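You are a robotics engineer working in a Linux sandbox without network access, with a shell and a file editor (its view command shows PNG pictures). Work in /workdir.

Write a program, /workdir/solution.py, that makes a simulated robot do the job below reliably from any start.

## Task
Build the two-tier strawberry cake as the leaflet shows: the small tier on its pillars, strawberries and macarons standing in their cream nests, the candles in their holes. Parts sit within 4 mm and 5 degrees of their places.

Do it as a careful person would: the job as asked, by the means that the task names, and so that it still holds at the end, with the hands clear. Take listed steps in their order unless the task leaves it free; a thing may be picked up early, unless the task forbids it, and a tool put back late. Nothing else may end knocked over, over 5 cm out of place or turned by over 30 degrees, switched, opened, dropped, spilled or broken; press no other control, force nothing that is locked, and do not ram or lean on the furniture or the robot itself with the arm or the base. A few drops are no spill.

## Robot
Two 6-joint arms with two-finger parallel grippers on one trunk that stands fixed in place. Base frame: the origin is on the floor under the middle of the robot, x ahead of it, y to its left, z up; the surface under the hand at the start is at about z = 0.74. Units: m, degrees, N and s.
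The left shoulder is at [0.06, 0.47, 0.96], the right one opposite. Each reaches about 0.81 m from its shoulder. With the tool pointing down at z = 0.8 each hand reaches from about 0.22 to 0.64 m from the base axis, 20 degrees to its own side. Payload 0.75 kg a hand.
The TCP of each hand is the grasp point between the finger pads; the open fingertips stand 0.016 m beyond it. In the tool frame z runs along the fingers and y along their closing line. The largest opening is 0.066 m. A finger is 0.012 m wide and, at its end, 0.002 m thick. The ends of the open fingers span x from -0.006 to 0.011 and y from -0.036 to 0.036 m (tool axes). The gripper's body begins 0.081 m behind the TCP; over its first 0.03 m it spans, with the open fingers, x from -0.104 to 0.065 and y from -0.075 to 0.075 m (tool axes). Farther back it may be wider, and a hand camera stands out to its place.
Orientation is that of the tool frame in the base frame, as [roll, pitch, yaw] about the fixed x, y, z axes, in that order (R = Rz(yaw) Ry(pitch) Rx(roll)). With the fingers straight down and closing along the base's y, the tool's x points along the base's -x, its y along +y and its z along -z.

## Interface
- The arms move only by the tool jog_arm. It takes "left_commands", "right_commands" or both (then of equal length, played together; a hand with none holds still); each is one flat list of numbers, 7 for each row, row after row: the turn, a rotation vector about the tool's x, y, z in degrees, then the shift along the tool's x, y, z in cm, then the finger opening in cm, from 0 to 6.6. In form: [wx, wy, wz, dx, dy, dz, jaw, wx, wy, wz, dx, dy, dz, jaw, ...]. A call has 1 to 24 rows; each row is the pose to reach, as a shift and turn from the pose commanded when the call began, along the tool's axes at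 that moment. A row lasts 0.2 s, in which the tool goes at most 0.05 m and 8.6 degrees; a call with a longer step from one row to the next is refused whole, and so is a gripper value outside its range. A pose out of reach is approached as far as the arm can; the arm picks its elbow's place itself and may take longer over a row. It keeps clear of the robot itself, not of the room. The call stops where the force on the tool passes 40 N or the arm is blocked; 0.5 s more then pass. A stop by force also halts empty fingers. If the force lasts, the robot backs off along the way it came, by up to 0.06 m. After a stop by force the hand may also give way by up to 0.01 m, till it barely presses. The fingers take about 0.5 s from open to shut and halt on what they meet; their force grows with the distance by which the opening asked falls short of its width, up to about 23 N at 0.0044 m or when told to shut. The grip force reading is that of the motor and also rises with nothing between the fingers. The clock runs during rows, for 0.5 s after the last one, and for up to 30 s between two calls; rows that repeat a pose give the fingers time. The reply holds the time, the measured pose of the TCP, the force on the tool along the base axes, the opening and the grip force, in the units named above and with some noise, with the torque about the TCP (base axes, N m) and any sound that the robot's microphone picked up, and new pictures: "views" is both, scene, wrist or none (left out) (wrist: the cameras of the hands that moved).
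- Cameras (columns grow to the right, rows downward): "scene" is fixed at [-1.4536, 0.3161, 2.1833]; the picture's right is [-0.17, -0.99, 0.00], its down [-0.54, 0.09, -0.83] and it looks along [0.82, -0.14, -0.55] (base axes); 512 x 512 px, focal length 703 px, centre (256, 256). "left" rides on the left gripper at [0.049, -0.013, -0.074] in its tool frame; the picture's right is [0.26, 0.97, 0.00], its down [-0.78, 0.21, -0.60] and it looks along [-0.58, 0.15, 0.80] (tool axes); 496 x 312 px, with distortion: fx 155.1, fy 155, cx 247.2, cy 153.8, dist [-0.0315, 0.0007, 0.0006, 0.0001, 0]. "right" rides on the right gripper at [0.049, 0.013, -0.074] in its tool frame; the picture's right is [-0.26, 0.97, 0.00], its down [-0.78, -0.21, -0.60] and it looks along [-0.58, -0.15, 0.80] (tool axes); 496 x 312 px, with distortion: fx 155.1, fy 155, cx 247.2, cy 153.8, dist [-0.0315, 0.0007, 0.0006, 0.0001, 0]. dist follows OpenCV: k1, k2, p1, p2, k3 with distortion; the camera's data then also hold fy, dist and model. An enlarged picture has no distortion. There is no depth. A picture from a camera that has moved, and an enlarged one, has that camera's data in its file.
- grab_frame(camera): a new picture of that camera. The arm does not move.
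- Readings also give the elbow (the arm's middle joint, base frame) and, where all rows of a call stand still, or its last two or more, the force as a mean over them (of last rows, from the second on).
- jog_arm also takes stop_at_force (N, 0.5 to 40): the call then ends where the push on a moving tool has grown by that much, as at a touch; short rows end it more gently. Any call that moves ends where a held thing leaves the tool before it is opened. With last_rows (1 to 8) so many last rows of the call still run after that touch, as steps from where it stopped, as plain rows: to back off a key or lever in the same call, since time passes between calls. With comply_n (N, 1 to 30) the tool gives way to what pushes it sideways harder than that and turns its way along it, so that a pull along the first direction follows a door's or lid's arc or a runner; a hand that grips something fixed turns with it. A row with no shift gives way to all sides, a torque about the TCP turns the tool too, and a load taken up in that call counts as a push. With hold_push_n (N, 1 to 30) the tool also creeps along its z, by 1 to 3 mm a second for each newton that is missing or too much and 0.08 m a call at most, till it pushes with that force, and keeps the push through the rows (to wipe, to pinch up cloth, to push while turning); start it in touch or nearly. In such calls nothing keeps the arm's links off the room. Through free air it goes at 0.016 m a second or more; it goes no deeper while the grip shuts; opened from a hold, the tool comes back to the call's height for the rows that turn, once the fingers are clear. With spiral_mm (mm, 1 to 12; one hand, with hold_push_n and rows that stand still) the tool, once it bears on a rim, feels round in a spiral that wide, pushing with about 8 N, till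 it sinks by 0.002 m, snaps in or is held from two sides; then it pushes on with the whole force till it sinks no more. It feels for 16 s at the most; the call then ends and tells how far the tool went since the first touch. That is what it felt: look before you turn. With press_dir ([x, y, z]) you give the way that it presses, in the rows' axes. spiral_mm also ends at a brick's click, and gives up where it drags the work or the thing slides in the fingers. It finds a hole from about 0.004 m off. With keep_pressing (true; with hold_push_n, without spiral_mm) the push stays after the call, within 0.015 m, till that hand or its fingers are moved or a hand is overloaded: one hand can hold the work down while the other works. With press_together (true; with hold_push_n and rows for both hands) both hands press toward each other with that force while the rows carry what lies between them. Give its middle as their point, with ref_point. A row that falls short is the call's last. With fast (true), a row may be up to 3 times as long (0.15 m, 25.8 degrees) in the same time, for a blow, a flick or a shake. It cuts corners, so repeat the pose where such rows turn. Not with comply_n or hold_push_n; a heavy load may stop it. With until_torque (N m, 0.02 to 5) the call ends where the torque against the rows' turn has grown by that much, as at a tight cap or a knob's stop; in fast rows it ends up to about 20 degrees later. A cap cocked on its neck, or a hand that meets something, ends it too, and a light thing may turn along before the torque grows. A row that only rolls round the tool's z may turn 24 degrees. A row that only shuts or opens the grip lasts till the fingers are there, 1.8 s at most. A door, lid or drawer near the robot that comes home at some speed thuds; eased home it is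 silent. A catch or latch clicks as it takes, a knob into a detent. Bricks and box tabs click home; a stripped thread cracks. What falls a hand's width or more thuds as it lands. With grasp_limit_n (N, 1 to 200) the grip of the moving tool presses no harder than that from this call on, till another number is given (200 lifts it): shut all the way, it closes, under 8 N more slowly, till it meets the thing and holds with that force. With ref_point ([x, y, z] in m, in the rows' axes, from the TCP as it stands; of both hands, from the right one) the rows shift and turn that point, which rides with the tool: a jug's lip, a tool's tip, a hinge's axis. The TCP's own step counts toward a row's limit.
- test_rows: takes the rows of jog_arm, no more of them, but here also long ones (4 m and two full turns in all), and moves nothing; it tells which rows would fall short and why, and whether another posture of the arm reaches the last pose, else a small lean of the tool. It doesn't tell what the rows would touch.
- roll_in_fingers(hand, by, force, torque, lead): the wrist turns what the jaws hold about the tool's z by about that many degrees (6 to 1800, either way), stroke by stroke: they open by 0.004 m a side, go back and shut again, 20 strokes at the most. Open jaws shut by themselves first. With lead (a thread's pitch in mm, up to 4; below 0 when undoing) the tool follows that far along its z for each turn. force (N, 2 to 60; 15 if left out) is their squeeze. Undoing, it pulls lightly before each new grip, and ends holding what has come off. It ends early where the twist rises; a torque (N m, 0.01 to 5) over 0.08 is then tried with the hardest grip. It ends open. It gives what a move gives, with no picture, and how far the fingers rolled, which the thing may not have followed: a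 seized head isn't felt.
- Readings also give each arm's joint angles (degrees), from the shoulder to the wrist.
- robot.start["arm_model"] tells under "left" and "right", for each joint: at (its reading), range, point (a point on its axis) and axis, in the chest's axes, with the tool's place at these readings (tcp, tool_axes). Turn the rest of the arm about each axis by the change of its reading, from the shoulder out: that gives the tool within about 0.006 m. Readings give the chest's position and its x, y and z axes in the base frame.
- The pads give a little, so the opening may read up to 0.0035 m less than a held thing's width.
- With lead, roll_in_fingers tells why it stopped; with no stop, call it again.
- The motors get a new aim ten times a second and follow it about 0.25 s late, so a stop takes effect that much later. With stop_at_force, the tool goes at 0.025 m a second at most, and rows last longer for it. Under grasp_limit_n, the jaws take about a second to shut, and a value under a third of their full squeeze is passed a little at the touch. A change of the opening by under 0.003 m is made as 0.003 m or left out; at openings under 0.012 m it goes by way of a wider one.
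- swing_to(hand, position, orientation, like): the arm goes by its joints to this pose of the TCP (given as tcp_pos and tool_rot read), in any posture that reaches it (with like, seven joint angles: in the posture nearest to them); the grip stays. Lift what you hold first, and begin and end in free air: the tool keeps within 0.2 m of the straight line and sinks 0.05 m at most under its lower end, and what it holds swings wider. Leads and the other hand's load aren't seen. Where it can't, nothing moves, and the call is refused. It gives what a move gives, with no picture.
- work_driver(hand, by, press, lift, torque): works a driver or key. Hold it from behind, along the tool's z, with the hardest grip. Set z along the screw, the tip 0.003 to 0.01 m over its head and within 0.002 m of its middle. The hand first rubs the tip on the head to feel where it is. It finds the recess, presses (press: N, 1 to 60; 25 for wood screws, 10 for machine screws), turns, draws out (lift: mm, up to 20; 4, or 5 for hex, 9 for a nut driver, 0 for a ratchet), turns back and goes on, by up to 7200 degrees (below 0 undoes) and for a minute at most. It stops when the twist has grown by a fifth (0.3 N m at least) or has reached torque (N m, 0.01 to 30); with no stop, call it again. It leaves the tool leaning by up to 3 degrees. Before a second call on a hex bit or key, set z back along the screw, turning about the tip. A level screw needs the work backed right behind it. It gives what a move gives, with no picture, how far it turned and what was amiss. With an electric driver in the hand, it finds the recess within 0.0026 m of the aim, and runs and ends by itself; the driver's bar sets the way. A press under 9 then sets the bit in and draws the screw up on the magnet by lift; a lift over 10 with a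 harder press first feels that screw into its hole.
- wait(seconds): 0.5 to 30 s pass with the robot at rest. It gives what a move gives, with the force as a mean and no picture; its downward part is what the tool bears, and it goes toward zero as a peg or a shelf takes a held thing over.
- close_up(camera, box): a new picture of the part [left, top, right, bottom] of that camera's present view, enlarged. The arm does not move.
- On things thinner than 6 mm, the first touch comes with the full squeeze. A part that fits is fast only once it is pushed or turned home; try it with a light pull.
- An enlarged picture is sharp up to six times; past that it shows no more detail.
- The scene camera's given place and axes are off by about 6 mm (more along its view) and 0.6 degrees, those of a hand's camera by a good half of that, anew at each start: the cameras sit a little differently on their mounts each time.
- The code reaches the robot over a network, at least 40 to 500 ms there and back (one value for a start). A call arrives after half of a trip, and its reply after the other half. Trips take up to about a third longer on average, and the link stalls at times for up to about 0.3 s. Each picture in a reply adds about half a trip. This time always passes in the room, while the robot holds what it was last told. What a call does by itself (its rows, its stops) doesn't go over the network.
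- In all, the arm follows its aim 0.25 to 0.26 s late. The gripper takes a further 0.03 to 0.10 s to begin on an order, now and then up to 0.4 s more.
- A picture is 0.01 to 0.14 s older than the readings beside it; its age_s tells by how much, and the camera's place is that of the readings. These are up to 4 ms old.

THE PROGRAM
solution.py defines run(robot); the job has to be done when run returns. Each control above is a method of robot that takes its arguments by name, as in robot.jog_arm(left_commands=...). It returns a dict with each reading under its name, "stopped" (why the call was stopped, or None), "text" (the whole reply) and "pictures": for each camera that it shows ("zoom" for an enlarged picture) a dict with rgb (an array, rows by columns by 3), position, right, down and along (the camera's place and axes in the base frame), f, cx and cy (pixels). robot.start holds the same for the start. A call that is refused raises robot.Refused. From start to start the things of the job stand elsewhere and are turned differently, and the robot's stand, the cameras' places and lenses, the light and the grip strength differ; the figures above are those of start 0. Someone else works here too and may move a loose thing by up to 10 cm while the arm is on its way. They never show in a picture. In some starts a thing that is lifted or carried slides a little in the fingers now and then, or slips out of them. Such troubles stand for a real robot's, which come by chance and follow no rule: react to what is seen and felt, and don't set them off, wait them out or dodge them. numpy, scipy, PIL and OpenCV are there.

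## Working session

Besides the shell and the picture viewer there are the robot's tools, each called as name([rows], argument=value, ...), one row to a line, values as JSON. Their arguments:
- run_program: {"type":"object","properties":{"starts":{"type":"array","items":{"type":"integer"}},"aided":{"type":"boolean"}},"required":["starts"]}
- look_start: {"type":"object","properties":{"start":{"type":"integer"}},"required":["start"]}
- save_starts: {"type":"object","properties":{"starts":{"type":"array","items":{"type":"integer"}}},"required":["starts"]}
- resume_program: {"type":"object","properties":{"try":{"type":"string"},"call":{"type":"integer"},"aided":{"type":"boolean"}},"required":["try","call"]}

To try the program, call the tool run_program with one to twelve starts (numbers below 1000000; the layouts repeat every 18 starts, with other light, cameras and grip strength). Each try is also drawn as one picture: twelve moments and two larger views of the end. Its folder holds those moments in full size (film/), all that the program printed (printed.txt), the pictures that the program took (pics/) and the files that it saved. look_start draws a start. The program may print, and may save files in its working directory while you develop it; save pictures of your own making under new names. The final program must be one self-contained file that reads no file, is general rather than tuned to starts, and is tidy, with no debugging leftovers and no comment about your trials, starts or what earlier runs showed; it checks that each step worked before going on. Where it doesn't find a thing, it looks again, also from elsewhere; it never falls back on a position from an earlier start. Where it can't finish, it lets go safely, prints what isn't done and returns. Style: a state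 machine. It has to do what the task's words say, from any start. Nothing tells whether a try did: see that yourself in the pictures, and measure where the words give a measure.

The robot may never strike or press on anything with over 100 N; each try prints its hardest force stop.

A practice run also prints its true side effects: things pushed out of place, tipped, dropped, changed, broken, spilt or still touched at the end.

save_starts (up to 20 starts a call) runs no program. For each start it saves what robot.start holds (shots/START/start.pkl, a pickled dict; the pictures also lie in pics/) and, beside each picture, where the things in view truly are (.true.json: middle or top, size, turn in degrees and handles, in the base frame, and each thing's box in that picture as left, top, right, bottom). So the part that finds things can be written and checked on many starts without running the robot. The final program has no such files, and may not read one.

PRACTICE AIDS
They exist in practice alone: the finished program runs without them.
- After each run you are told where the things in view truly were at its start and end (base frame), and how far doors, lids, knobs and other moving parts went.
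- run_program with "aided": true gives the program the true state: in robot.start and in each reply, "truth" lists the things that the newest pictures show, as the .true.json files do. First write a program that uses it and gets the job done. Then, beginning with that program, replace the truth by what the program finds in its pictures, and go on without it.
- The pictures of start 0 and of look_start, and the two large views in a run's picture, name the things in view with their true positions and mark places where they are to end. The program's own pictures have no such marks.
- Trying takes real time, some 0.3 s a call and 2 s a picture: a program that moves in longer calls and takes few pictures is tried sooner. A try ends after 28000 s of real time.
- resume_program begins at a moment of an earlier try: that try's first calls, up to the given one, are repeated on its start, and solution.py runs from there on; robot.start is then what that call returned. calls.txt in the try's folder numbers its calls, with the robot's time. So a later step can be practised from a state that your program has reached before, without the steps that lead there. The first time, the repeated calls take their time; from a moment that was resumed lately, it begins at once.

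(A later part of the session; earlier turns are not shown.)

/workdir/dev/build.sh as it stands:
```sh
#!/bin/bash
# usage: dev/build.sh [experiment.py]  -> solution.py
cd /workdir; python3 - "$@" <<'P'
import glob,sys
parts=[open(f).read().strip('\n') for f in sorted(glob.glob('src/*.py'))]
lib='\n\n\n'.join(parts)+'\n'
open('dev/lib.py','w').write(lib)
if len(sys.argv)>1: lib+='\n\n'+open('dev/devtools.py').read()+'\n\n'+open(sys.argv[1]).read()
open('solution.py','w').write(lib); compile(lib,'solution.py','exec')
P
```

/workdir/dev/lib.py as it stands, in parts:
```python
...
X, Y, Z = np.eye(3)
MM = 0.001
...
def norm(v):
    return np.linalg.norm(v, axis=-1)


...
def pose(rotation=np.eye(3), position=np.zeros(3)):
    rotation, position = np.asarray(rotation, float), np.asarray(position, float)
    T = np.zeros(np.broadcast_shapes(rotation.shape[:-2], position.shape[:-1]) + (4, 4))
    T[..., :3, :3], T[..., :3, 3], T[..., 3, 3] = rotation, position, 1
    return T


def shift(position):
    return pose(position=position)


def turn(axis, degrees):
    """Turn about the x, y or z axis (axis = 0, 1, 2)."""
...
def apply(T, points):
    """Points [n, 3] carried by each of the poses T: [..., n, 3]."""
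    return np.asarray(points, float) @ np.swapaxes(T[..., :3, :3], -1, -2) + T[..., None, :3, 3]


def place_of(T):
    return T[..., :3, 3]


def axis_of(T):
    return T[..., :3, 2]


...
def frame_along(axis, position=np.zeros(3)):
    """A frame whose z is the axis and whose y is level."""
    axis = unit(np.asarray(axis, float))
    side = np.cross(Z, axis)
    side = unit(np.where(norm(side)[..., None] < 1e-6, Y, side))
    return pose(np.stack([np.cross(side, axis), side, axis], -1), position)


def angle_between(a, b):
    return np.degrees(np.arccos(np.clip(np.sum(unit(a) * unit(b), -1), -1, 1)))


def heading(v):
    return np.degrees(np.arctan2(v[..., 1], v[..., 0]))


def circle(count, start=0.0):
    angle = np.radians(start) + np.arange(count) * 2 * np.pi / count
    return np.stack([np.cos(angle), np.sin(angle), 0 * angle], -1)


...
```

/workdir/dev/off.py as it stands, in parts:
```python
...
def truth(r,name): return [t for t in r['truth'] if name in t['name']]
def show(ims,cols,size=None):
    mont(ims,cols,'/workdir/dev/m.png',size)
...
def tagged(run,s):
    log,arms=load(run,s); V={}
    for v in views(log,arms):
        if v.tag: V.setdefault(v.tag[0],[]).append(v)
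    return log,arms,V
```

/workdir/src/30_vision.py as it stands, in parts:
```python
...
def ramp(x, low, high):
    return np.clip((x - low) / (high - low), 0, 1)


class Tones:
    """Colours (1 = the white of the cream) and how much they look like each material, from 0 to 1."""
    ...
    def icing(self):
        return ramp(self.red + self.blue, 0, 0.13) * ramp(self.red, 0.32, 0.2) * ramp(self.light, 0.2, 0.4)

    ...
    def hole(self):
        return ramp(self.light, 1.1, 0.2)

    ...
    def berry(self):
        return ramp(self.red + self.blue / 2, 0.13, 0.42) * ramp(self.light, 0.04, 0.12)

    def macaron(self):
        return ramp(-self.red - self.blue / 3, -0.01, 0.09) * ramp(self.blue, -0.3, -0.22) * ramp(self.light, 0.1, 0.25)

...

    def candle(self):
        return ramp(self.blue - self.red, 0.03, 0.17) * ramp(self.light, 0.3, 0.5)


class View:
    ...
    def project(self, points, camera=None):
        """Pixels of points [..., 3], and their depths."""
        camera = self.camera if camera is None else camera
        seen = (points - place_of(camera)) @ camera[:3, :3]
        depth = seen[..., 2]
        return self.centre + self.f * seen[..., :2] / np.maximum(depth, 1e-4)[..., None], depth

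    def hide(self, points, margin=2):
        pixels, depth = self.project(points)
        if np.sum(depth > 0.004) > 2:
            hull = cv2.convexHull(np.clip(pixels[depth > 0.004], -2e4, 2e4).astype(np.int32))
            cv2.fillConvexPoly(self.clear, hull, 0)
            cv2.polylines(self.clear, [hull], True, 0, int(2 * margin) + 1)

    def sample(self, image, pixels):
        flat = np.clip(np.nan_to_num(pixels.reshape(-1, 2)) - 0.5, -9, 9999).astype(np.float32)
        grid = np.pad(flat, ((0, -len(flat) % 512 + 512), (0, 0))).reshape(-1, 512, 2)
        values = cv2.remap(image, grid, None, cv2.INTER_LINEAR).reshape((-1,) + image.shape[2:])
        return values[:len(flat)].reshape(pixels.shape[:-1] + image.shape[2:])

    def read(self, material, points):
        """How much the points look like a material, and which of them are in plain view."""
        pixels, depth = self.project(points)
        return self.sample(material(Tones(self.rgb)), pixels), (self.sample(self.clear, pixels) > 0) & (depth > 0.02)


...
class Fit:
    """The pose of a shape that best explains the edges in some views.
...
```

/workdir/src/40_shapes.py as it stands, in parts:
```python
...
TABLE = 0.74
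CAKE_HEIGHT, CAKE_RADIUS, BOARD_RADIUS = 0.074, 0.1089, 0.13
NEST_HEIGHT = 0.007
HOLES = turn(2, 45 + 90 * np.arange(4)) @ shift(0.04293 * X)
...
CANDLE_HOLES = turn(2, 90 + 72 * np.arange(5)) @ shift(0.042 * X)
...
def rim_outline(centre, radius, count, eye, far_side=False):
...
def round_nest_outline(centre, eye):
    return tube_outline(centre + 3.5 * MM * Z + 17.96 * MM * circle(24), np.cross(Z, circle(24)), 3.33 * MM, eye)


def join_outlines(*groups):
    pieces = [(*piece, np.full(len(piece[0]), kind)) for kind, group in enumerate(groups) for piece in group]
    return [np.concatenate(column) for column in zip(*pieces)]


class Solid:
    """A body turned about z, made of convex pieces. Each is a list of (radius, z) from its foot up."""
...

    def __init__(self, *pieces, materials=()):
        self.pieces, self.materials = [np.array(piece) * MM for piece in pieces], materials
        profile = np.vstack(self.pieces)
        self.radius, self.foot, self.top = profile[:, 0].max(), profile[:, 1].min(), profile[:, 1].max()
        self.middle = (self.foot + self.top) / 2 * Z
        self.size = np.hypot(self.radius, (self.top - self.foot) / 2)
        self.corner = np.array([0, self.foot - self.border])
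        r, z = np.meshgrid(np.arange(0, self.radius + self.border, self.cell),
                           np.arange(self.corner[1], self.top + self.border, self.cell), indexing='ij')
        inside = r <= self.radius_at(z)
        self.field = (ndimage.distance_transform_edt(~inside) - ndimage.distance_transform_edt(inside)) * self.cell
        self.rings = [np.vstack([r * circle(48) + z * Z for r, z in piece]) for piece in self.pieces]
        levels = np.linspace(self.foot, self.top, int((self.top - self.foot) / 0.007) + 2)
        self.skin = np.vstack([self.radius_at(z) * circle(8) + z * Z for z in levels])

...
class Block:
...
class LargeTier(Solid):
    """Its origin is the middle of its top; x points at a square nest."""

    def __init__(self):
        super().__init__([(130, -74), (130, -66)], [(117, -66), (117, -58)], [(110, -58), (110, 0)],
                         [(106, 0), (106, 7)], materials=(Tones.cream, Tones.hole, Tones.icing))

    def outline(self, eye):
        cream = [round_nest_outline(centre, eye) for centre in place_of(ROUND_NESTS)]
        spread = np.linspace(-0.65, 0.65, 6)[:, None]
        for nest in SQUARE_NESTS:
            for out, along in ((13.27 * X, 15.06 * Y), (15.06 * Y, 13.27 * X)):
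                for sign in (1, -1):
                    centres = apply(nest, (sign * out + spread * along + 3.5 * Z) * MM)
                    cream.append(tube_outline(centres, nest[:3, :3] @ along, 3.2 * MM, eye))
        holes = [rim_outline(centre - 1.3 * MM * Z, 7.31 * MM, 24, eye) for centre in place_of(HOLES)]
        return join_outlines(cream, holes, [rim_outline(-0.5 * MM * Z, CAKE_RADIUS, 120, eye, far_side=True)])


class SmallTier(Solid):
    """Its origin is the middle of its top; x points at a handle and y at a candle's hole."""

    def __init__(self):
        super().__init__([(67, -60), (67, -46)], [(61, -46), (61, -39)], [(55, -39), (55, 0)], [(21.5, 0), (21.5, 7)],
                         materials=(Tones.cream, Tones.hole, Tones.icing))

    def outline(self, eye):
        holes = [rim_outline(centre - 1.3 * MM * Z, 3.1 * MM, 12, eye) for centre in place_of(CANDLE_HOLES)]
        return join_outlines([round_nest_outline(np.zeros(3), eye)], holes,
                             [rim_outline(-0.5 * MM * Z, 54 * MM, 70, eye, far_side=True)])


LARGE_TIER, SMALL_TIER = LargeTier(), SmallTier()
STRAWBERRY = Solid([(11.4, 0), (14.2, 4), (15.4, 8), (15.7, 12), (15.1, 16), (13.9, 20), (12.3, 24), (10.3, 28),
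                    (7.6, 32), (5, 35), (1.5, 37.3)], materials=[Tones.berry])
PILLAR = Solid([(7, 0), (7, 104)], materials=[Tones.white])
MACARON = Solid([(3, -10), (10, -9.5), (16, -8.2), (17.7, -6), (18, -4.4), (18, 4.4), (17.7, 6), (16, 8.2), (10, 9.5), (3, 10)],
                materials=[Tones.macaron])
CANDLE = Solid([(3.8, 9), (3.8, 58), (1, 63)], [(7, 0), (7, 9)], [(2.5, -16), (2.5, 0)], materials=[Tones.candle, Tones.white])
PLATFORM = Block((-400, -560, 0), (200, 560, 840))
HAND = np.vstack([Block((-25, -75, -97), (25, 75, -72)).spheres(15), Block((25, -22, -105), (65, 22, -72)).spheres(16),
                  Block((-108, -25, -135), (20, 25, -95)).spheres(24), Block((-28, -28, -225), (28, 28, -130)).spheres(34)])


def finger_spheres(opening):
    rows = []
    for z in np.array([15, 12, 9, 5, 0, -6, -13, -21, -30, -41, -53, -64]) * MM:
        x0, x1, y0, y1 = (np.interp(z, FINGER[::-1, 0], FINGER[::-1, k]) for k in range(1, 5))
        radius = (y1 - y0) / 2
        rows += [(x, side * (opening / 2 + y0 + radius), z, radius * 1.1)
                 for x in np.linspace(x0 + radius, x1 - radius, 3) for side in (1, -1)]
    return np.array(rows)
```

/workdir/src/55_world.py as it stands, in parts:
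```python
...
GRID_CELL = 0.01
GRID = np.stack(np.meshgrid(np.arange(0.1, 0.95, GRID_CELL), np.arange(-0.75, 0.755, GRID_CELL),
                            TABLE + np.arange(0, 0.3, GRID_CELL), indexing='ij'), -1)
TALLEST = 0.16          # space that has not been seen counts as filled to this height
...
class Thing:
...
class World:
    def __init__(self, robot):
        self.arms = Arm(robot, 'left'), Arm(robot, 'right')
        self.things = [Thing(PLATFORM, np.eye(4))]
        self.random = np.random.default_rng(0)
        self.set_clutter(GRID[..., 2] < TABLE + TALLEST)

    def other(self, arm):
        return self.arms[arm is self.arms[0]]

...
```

View /workdir/dev/m.png

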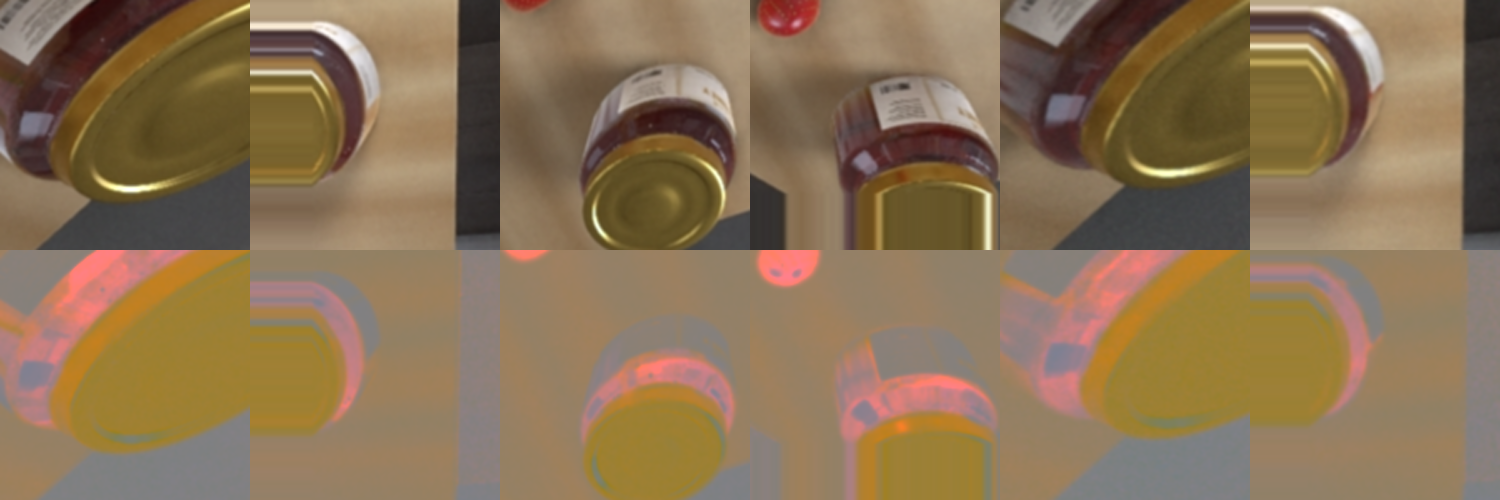

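```bash
cd /workdir; python3 - <<'P'
p='src/40_shapes.py'; s=open(p).read()
s=s.replace("    def __init__(self, *pieces, materials=()):\n        self.pieces, self.materials = [np.array(piece) * MM for piece in pieces], materials\n",
"    def __init__(self, *pieces, materials=()):\n        self.pieces, self.materials = [np.array(piece) * MM for piece in pieces], materials\n")
a=s.index("class SmallTier"); b=s.index("PLATFORM =")
s=s[:a]+'''class SmallTier(Solid):
    """Its origin is the middle of its top; x points at a handle and y at a candle's hole."""
    name = 'small tier'
    handles = [Block((78.5, -14, -51), (84, 14, -24)), Block((-84, -14, -51), (-78.5, 14, -24)),
               Block((-84, -14, -51), (84, 14, -48))]

    def __init__(self):
        super().__init__([(54.5, -42), (54.5, 0)], [(67, -51), (67, -48)], [(61, -48), (61, -42)], [(55, -61), (55, -51)],
                         [(21.5, 0), (21.5, 7)], materials=(Tones.icing, Tones.cream, Tones.hole))
        self.size = 0.09
        self.skin = np.vstack([self.skin] + [handle.skin for handle in self.handles])

    def distance(self, points):
        return np.min([super().distance(points)] + [handle.distance(points) for handle in self.handles], 0)

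    def outline(self, eye):
        holes = [rim_outline(centre - 1.6 * MM * Z, 3.0 * MM, 12, eye) for centre in place_of(CANDLE_HOLES)]
        return join_outlines([rim_outline(-0.5 * MM * Z, 54 * MM, 70, eye, far_side=True)],
                             [round_nest_outline(np.zeros(3), eye)], holes)


class Part(Solid):
    """A small part. At the start it may stand in a rack: home is then its origin's height and its axis' tilt."""

    def __init__(self, name, pieces, materials, count, home, rack=None):
        super().__init__(*pieces, materials=materials)
        self.name, self.count, self.home, self.tilt = name, count, TABLE + home[0] * MM, home[1]
        self.rack = rack and Solid([(rack[0], 0), (rack[0], rack[1])])


LARGE_TIER, SMALL_TIER = LargeTier(), SmallTier()
STRAWBERRY = Part('strawberry', [[(11.4, 0), (14.2, 4), (15.4, 8), (15.7, 12), (15.1, 16), (13.9, 20), (12.3, 24),
                                  (10.3, 28), (7.6, 32), (5, 35), (1.5, 37.3)]], [Tones.berry], 5, home=(0, 0))
PILLAR = Part('pillar', [[(7, 0), (7, 104)]], [Tones.white], 4, home=(6, 0), rack=(36, 24))
MACARON = Part('macaron', [[(3, -10), (10, -9.5), (16, -8.2), (17.7, -6), (18, -4.4), (18, 4.4), (17.7, 6), (16, 8.2),
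                            (10, 9.5), (3, 10)]], [Tones.macaron], 4, home=(24, 90), rack=(38, 12))
CANDLE = Part('candle', [[(3.8, 9), (3.8, 58), (1, 63)], [(7, 0), (7, 9)], [(2.5, -16), (2.5, 0)]],
              [Tones.candle, Tones.white], 5, home=(24, 0), rack=(32, 24))
'''+s[b:]
s=s.replace("PLATFORM = Block((-400, -560, 0), (200, 560, 840))","ROBOT_BODY = [Block((-400, -620, 0), (175, 620, 835)), Block((-100, 380, 800), (170, 560, 1020)),\n              Block((-100, -560, 800), (170, -380, 1020))]")
s=s.replace('''    """Its origin is the middle of its top; x points at a square nest."""
''','''    """Its origin is the middle of its top; x points at a square nest."""
    name = 'large tier'
''')
open(p,'w').write(s)
p='src/55_world.py'; s=open(p).read()
s=s.replace("self.things = [Thing(PLATFORM, np.eye(4))]","self.things = [Thing(block, np.eye(4)) for block in ROBOT_BODY]")
open(p,'w').write(s)
p='src/30_vision.py'; s=open(p).read()
s=s.replace('''    def candle(self):''','''    def wood(self):
        return (ramp(np.abs(self.red + 0.8 * self.blue), 0.05, 0.02) * ramp(np.abs(self.blue + 0.085), 0.07, 0.045)
                * ramp(self.light, 0.17, 0.27))

    def candle(self):''')
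s=s.replace('''    def hide(self, points, margin=2):
        pixels, depth = self.project(points)
        if np.sum(depth > 0.004) > 2:
            hull = cv2.convexHull(np.clip(pixels[depth > 0.004], -2e4, 2e4).astype(np.int32))
            cv2.fillConvexPoly(self.clear, hull, 0)
            cv2.polylines(self.clear, [hull], True, 0, int(2 * margin) + 1)
''','''    def cover(self, points, margin=2):
        """The pixels that the hull of some points covers."""
        mask = np.zeros_like(self.clear)
        pixels, depth = self.project(points)
        if np.sum(depth > 0.004) > 2:
            hull = cv2.convexHull(np.clip(pixels[depth > 0.004], -2e4, 2e4).astype(np.int32))
            cv2.fillConvexPoly(mask, hull, 1)
            cv2.polylines(mask, [hull], True, 1, int(2 * margin) + 1)
        return mask > 0

    def hide(self, points, margin=2):
        self.clear[self.cover(points, margin)] = 0
''')
s=s.replace('''        pixels, depth = self.project(points)
        return self.sample(material(Tones(self.rgb)), pixels), (self.sample(self.clear, pixels) > 0) & (depth > 0.02)
''','''        return self.read_image(material(Tones(self.rgb)), points)

    def read_image(self, image, points):
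        pixels, depth = self.project(points)
        return self.sample(np.float32(image), pixels), (self.sample(self.clear, pixels) > 0) & (depth > 0.02)

    def shows(self, points):
        return self.read_image(self.clear, points)[1]


def vote(views, material, points, least=2):
    """How much the points look like a material, as a mean over the views that show them."""
    total, count = np.zeros((2,) + points.shape[:-1], np.float32)
    for view in views:
        likeness, shown = view.read(material, points)
        total += likeness * shown
        count += shown
    return total / np.maximum(count, least)
''')
open(p,'w').write(s)
P
cat > src/60_search.py <<'E'
# ---------------------------------------------------------------------------
# Finding things in pictures
# ---------------------------------------------------------------------------

def lattice(low, high, cell):
    return np.stack(np.meshgrid(*[np.arange(a, b + cell / 2, cell) for a, b in zip(low, high)], indexing='ij'), -1)


def directions(spacing):
    """Unit vectors all around, about that many degrees apart."""
    tilts = np.linspace(0, 180, int(180 / spacing) + 1)
    return np.vstack([np.sin(tilt) * circle(int(np.sin(tilt) * 360 / spacing) + 1) + np.cos(tilt) * Z
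                      for tilt in np.radians(tilts)])


def likely_poses(shape, views, low, high, axes, cell):
    """Poses in a box, best first, at which the shape is filled with its colour and the space around it is not."""
    points = lattice(low - shape.size / 2 * np.array([1, 1, 0]), high + shape.size / 2, cell).astype(np.float32)
    colour = vote(views, shape.materials[0], points)
    radius, z = shape.pieces[0].T
    centre = (z[0] + z[-1]) / 2 * Z
    rings = [(np.interp(level, z, radius), level * Z - centre) for level in np.linspace(z[0], z[-1], 9)[1:-1]]
    core = np.vstack([max(r - 0.003, 0.001) * circle(4, 40 * k) + at for k, (r, at) in enumerate(rings)])
    halo = np.vstack([(r + 0.009) * circle(4, 40 * k) + at for k, (r, at) in enumerate(rings)])
    promise = colour - 0.5 * ndimage.uniform_filter(colour, int((4 * radius.max() + 0.02) / cell))
    promise *= np.all((points >= low) & (points <= high), -1)
    seeds = np.argsort(-promise, axis=None)[:min(np.sum(promise > 0.25), 4000)]
    seeds = np.column_stack(np.unravel_index(seeds, promise.shape))
    frames = frame_along(axes)

    def mean_colour(offsets):
        cells = np.clip(seeds[:, None] + np.round(offsets / cell).astype(int), 0, np.array(colour.shape) - 1)
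        return colour[cells[..., 0], cells[..., 1], cells[..., 2]].mean(1)

    scores = np.array([mean_colour(apply(T, core)) - 0.6 * mean_colour(apply(T, halo)) for T in frames])
    order = np.argsort(-scores.max(0))[:np.sum(scores.max(0) > 0.2)]
    return shift(points[tuple(seeds[order].T)]) @ frames[scores.argmax(0)[order]] @ shift(-centre)


def at_home(shape, T):
    """The pose made exact, if it is about that of a part in its rack or upright on the table; else None."""
    tilt, above = angle_between(axis_of(T), Z), T[2, 3] - shape.home
    if abs(tilt - shape.tilt) > 17 or abs(above) > (0.017 if shape is PILLAR else 0.011):
        return None
    middle = apply(T, [shape.middle])[0]
    height = shape.home if shape.rack or above < BOARD_HEIGHT / 2 else shape.home + BOARD_HEIGHT
    return shift([*middle[:2], height]) @ turn(2, heading(axis_of(T))) @ turn(1, shape.tilt)


def best_views(views, shape, T, count=8):
    shown = [view for view in views if view.shows(apply(T, shape.skin)).mean() > 0.5]
    return sorted(shown, key=lambda view: norm(place_of(view.camera) - place_of(T)) / view.f)[:count]


def fit_part(shape, guess, views, reach=6.0):
    """Fit a part as it may lie, or as it stands at home if that explains the pictures as well."""
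    views = best_views(views, shape, guess)
    fits = [Fit(shape, guess, views, (6, 6, 6, 12, 12, 0.01), reach)]
    home = at_home(shape, fits[0].pose)
    if home is not None:
        freedom = (0.6, 5, 5, 10, 1, 0.01) if shape.tilt else (5, 5, 0.6, 1, 1, 0.01)
        fits.append(Fit(shape, home, views, freedom, reach, floor=TABLE + (shape.rack.top if shape.rack else 0)))
        fits[-1].support += 0.06
    return max(fits, key=lambda fit: fit.support)


def find_parts(shape, views, low, high, known, count):
    """Up to count parts in a box, apart from the things known."""
    axes = np.vstack([Z, directions(14 if shape.size > 0.03 else 25)])
    poses, found = likely_poses(shape, views, low, high, axes, 0.005 if norm(high - low) > 0.5 else 0.004), []
    for thing in known:
        poses = poses[thing.distance(apply(poses, [shape.middle])[:, 0]) > 0.003]
    for _ in range(2 * count + 3):
        if len(poses) == 0:
            break
        flipped = poses[0] @ shift(np.mean(shape.pieces[0][[0, -1], 1]) * 2 * Z) @ turn(0, 180)
        fit = max((fit_part(shape, guess, views) for guess in (poses[0], flipped)), key=lambda fit: fit.support)
        thing = Thing(shape, fit.pose)
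        if fit.support > 0.4 and all(other.distance(thing.middle) > 0.003 for other in known + [t for _, t in found]):
            found.append((fit.support, thing))
        middles = apply(poses, [shape.middle])[:, 0]
        poses = poses[(Thing(shape, poses[0]).distance(middles) > 0.012) & (thing.distance(middles) > 0.012)]
    return sorted(found, key=lambda entry: -entry[0])[:count]


def fit_small_tier(guess, views, yaws=np.arange(0, 360, 3)):
    """The dark holes and the pale handles tell how it is turned; then its edges are fitted."""
    views = best_views(views, SMALL_TIER, guess)
    guess = Fit(SMALL_TIER, guess, views, (8, 8, 1, 0.01, 0.01, 0.01), reach=8).pose
    poses = guess @ turn(2, yaws)
    handles = np.array([[x, y, z] for x, z in ((81, -25), (-81, -25), (73, -48), (-73, -48)) for y in (-9, 0, 9)]) * MM
    score = (vote(views, Tones.hole, apply(poses, place_of(CANDLE_HOLES) - MM * Z)).mean(1)
             + vote(views, Tones.white, apply(poses, handles)).mean(1))
    return Fit(SMALL_TIER, poses[np.argmax(score)], views, (4, 4, 1, 0.3, 0.3, 5), reach=3)


def find_board(views, cake):
    """The white board that the strawberries came on: the largest white patch that wood surrounds."""
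    cell = 0.005
    points = lattice((0.2, -0.6, TABLE + BOARD_HEIGHT), (0.8, 0.6, TABLE + BOARD_HEIGHT), cell)[:, :, 0]
    white = (vote(views, Tones.white, points) + vote(views, Tones.berry, points) > 0.6) & (cake.distance(points) > 0.015)
    labels, count = ndimage.label(ndimage.binary_opening(white, np.ones((7, 7))))
    boards = []
    for patch in (labels == k + 1 for k in range(count)):
        border = ndimage.binary_dilation(patch, iterations=4) & ~ndimage.binary_dilation(patch, iterations=2)
        if patch.sum() * cell ** 2 > 0.012 and np.mean(vote(views, Tones.wood, points[border]) > 0.4) > 0.65:
            centre, size, yaw = cv2.minAreaRect(np.float32(points[patch][:, :2]))
            half = np.array(size) / 2 / MM + 4
            boards.append(Thing(Block((*-half, 0), (*half, BOARD_HEIGHT / MM)), shift([*centre, TABLE]) @ turn(2, yaw)))
    return boards


def carve_clutter(views, things):
    """Space is free where a camera saw the table or a known thing through it. The rest is jars and the like."""
    free = GRID[..., 2] > TABLE + TALLEST
    for view in views:
        tones = Tones(view.rgb)
        known = np.any([view.cover(apply(thing.pose, thing.shape.skin)) for thing in things], 0)
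        ours = np.max([tones.white(), tones.icing(), tones.berry(), tones.macaron(), tones.candle()], 0)
        explained = ndimage.uniform_filter(np.float32(tones.wood() + known * ours > 0.5), 5)
        seen_through, shown = view.read_image(explained, GRID)
        free |= shown & (seen_through > 0.8)
    standing = ~free & (np.cumsum(~free, 2) > 0.6 * np.arange(1, free.shape[2] + 1))
    heights = ndimage.grey_opening((standing * (GRID[..., 2] - TABLE + GRID_CELL / 2)).max(2), 3)
    return GRID[..., 2] - TABLE < np.where(heights > 0.05, ndimage.grey_dilation(heights, 3), -1)[..., None]
E
sed -i 's/^NEST_HEIGHT = 0.007/NEST_HEIGHT, BOARD_HEIGHT = 0.007, 0.008/' src/40_shapes.py; dev/build.sh
cat > dev/t3.py <<'E'
from off import *
ims=[]
for s in (1,6,9):
    log,arms,V=tagged(25,s); vs=V['survey']; C=[r for n,k,r in log if n=='cal'][0]['cake']; cake=Thing(LARGE_TIER,C); known=[cake]; t=time.time()
    off=(place_of(C)-truth(log[0][2],'large')[0]['centre'])*[1,1,0]
    TR={(t['name'],tuple(t['centre'])):t for n,k,r in log[:130] for t in r.get('truth',[])}
    lo,hi=np.array([.2,-.56,.745]),np.array([.8,.56,.81])
    P=likely_poses(SMALL_TIER,vs,lo,hi,Z[None],.008); P=P[norm(place_of(P)-place_of(C))>.17]
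    f=fit_small_tier(shift([*place_of(P[0])[:2],.801]),vs); tr=[t for t in TR.values() if 'small' in t['name']][0]
    print('small',f.support,(place_of(f.pose)-off-tr['centre'])*1000,heading(f.pose[:3,0])-tr['yaw'],round(time.time()-t,1)); known.append(Thing(SMALL_TIER,f.pose))
    for sh in (STRAWBERRY,MACARON,CANDLE,PILLAR):
        F=find_parts(sh,vs,lo,hi,known,sh.count+2); print(sh.name,round(time.time()-t,1))
        T=np.array([t['centre'] for t in TR.values() if sh.name in t['name']]+[[9,9,9]])
        for sup,th in F:
            d=(th.middle-off-T); d=d[np.argmin(norm(d))]*1000
            print('   %.2f'%sup,(th.middle*1000).round(),d.round() if norm(d)<20 else '??',round(angle_between(axis_of(th.pose),Z)),end=';')
        print(); known+=[th for _,th in F[:sh.count]]
    B=find_board(vs,cake); print([(b.middle,b.shape.half) for b in B]); known+=B
    H=carve_clutter(vs,known).sum(2); print(round(time.time()-t,1))
    im=cv2.resize(cv2.applyColorMap(np.clip(H*15,0,255).astype(np.uint8),cv2.COLORMAP_JET)[::-1,::-1],None,fx=4,fy=4,interpolation=cv2.INTER_NEAREST)
    for th in known: cv2.circle(im,(int((.755-th.middle[1])*400),int((.945-th.middle[0])*400)),3,(255,255,255),-1)
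    ims.append(im)
show(ims,2)
E
python3 dev/t3.py
```

```text
small 0.9621212121212122 [-2.4   2.45 27.76] -0.6007984079680568 0.5
strawberry 2.4
   0.94 [647. 377. 757.] [ 5.  0. -2.] 3;   0.91 [319. -41. 747.] [ -4.   7. -12.] 3;   0.91 [289. 301. 758.] [ 3.  2. -1.] 1;   0.87 [720. 273. 757.] [ 1.  0. -2.] 26;   0.75 [443.  95. 759.] [ 0. 12.  5.] 52;   0.58 [327. -59. 769.] [  4. -12.  10.] 48;   0.49 [267. 301. 739.] ?? 80;
macaron 4.3
   1.05 [608. 184. 764.] [2. 0. 0.] 88;   1.01 [607. 236. 764.] [2. 0. 0.] 93;   0.99 [607. 288. 764.] [3. 1. 0.] 86;   0.60 [564.  82. 776.] ?? 120;   0.58 [600.  62. 768.] ?? 65;   0.58 [546.  75. 763.] ?? 63;
candle 6.3
   0.99 [ 584. -244.  788.] [-2.  0. -0.] 1;   0.97 [ 583. -290.  788.] [-2.  0. -0.] 0;   0.92 [ 582. -337.  787.] [-2. -0. -1.] 1;   0.89 [ 582. -383.  787.] [-1. -1. -1.] 2;   0.87 [ 581. -429.  787.] [-1. -0. -1.] 2;   0.44 [766. 427. 761.] ?? 142;
pillar 8.8
   1.00 [ 632. -311.  798.] [-4.  1.  0.] 2;   0.74 [ 632. -415.  815.] [-3.  1. 17.] 0;   0.73 [ 634. -260.  816.] [-3. -1. 18.] 2;   0.68 [ 633. -364.  797.] [-2. -0. -1.] 179;   0.59 [715.  69. 748.] ?? 94;   0.58 [708. 414. 799.] ?? 47;
[(array([0.49, 0.23, 0.74]), array([0.11, 0.07, 0.  ]))]
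9.8
small 0.9788519637462235 [-2.5  -1.26 27.67] 0.11383189650848635 0.4
strawberry 2.1
   0.94 [335. 398. 757.] [-2. -1. -2.] 11;   0.91 [662. 272. 757.] [-0. -0. -2.] 3;   0.90 [404. 137. 749.] [-1.  0. -5.] 146;   0.89 [544. 410. 757.] [-1.  0. -2.] 2;   0.88 [636. 418. 758.] [-2.  0. -1.] 12;
macaron 4.3
   1.05 [583. 182. 764.] ?? 92;   1.01 [583. 234. 764.] ?? 93;   1.00 [583. 286. 764.] ?? 93;   0.67 [583. 338. 761.] ?? 65;   0.56 [ 384. -113.  755.] ?? 87;   0.53 [339.  44. 764.] ?? 89;
candle 6.5
   0.97 [ 583. -261.  788.] [-2. -1. -0.] 0;   0.96 [ 584. -215.  788.] [-2. -1. -0.] 1;   0.81 [ 583. -307.  787.] [-2. -1. -1.] 1;   0.79 [ 582. -353.  788.] [-2. -1.  0.] 0;   0.77 [ 582. -400.  788.] [-2. -1. -0.] 1;   0.55 [774. 467. 773.] ?? 64;   0.47 [765. 490. 755.] ?? 118;
pillar 9.2
   0.83 [ 633. -386.  797.] [-3. -2. -1.] 0;   0.83 [ 635. -281.  798.] [-2. -1. -0.] 1;   0.81 [ 636. -230.  798.] [-1. -1. -0.] 0;   0.64 [701. 129. 750.] ?? 54;   0.61 [ 634. -333.  816.] [-2. -1. 18.] 0;   0.60 [701.  95. 752.] ?? 41;
[(array([0.44, 0.29, 0.74]), array([0.11, 0.07, 0.  ]))]
10.2
small 0.7898550724637681 [ 1.99 -0.04 25.74] 0.18355484532801825 0.4
strawberry 2.0
   0.88 [653. 216. 750.] [-1.  2. -9.] 36;   0.81 [666. 316. 760.] [-3.  1.  1.] 25;   0.80 [271. 218. 755.] [ 3. -3. -4.] 47;   0.75 [470. 216. 766.] [-0. -3. -1.] 2;   0.71 [514. 159. 757.] [  2.  -3. -10.] 150;
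macaron 4.0
   1.04 [592. 211. 765.] ?? 94;   1.04 [593. 315. 765.] [-1.  0.  1.] 96;   1.02 [593. 263. 764.] [-0.  0.  0.] 96;   0.81 [593. 158. 761.] ?? 51;   0.62 [633.  26. 756.] ?? 73;   0.62 [552.  77. 769.] ?? 61;
candle 6.2
   0.96 [ 553. -271.  787.] [ 2.  1. -1.] 1;   0.86 [ 566. -315.  787.] [ 2.  0. -1.] 1;   0.84 [ 593. -403.  787.] [ 3.  1. -1.] 2;   0.83 [ 606. -448.  787.] [ 3.  0. -1.] 2;   0.80 [ 580. -359.  787.] [ 3. -0. -1.] 1;   0.60 [745. 430. 756.] ?? 146;   0.54 [748. 417. 783.] ?? 50;
pillar 8.8
   0.92 [ 620. -318.  798.] [ 0.  2. -0.] 1;   0.87 [ 606. -269.  798.] [1. 1. 0.] 1;   0.86 [ 635. -368.  798.] [ 1.  2. -0.] 0;   0.76 [ 650. -418.  797.] [ 1.  2. -1.] 0;   0.70 [740. 415. 764.] ?? 134;   0.65 [702.  66. 758.] ?? 125;
[(array([0.48, 0.25, 0.74]), array([0.11, 0.07, 0.  ]))]
9.8
```

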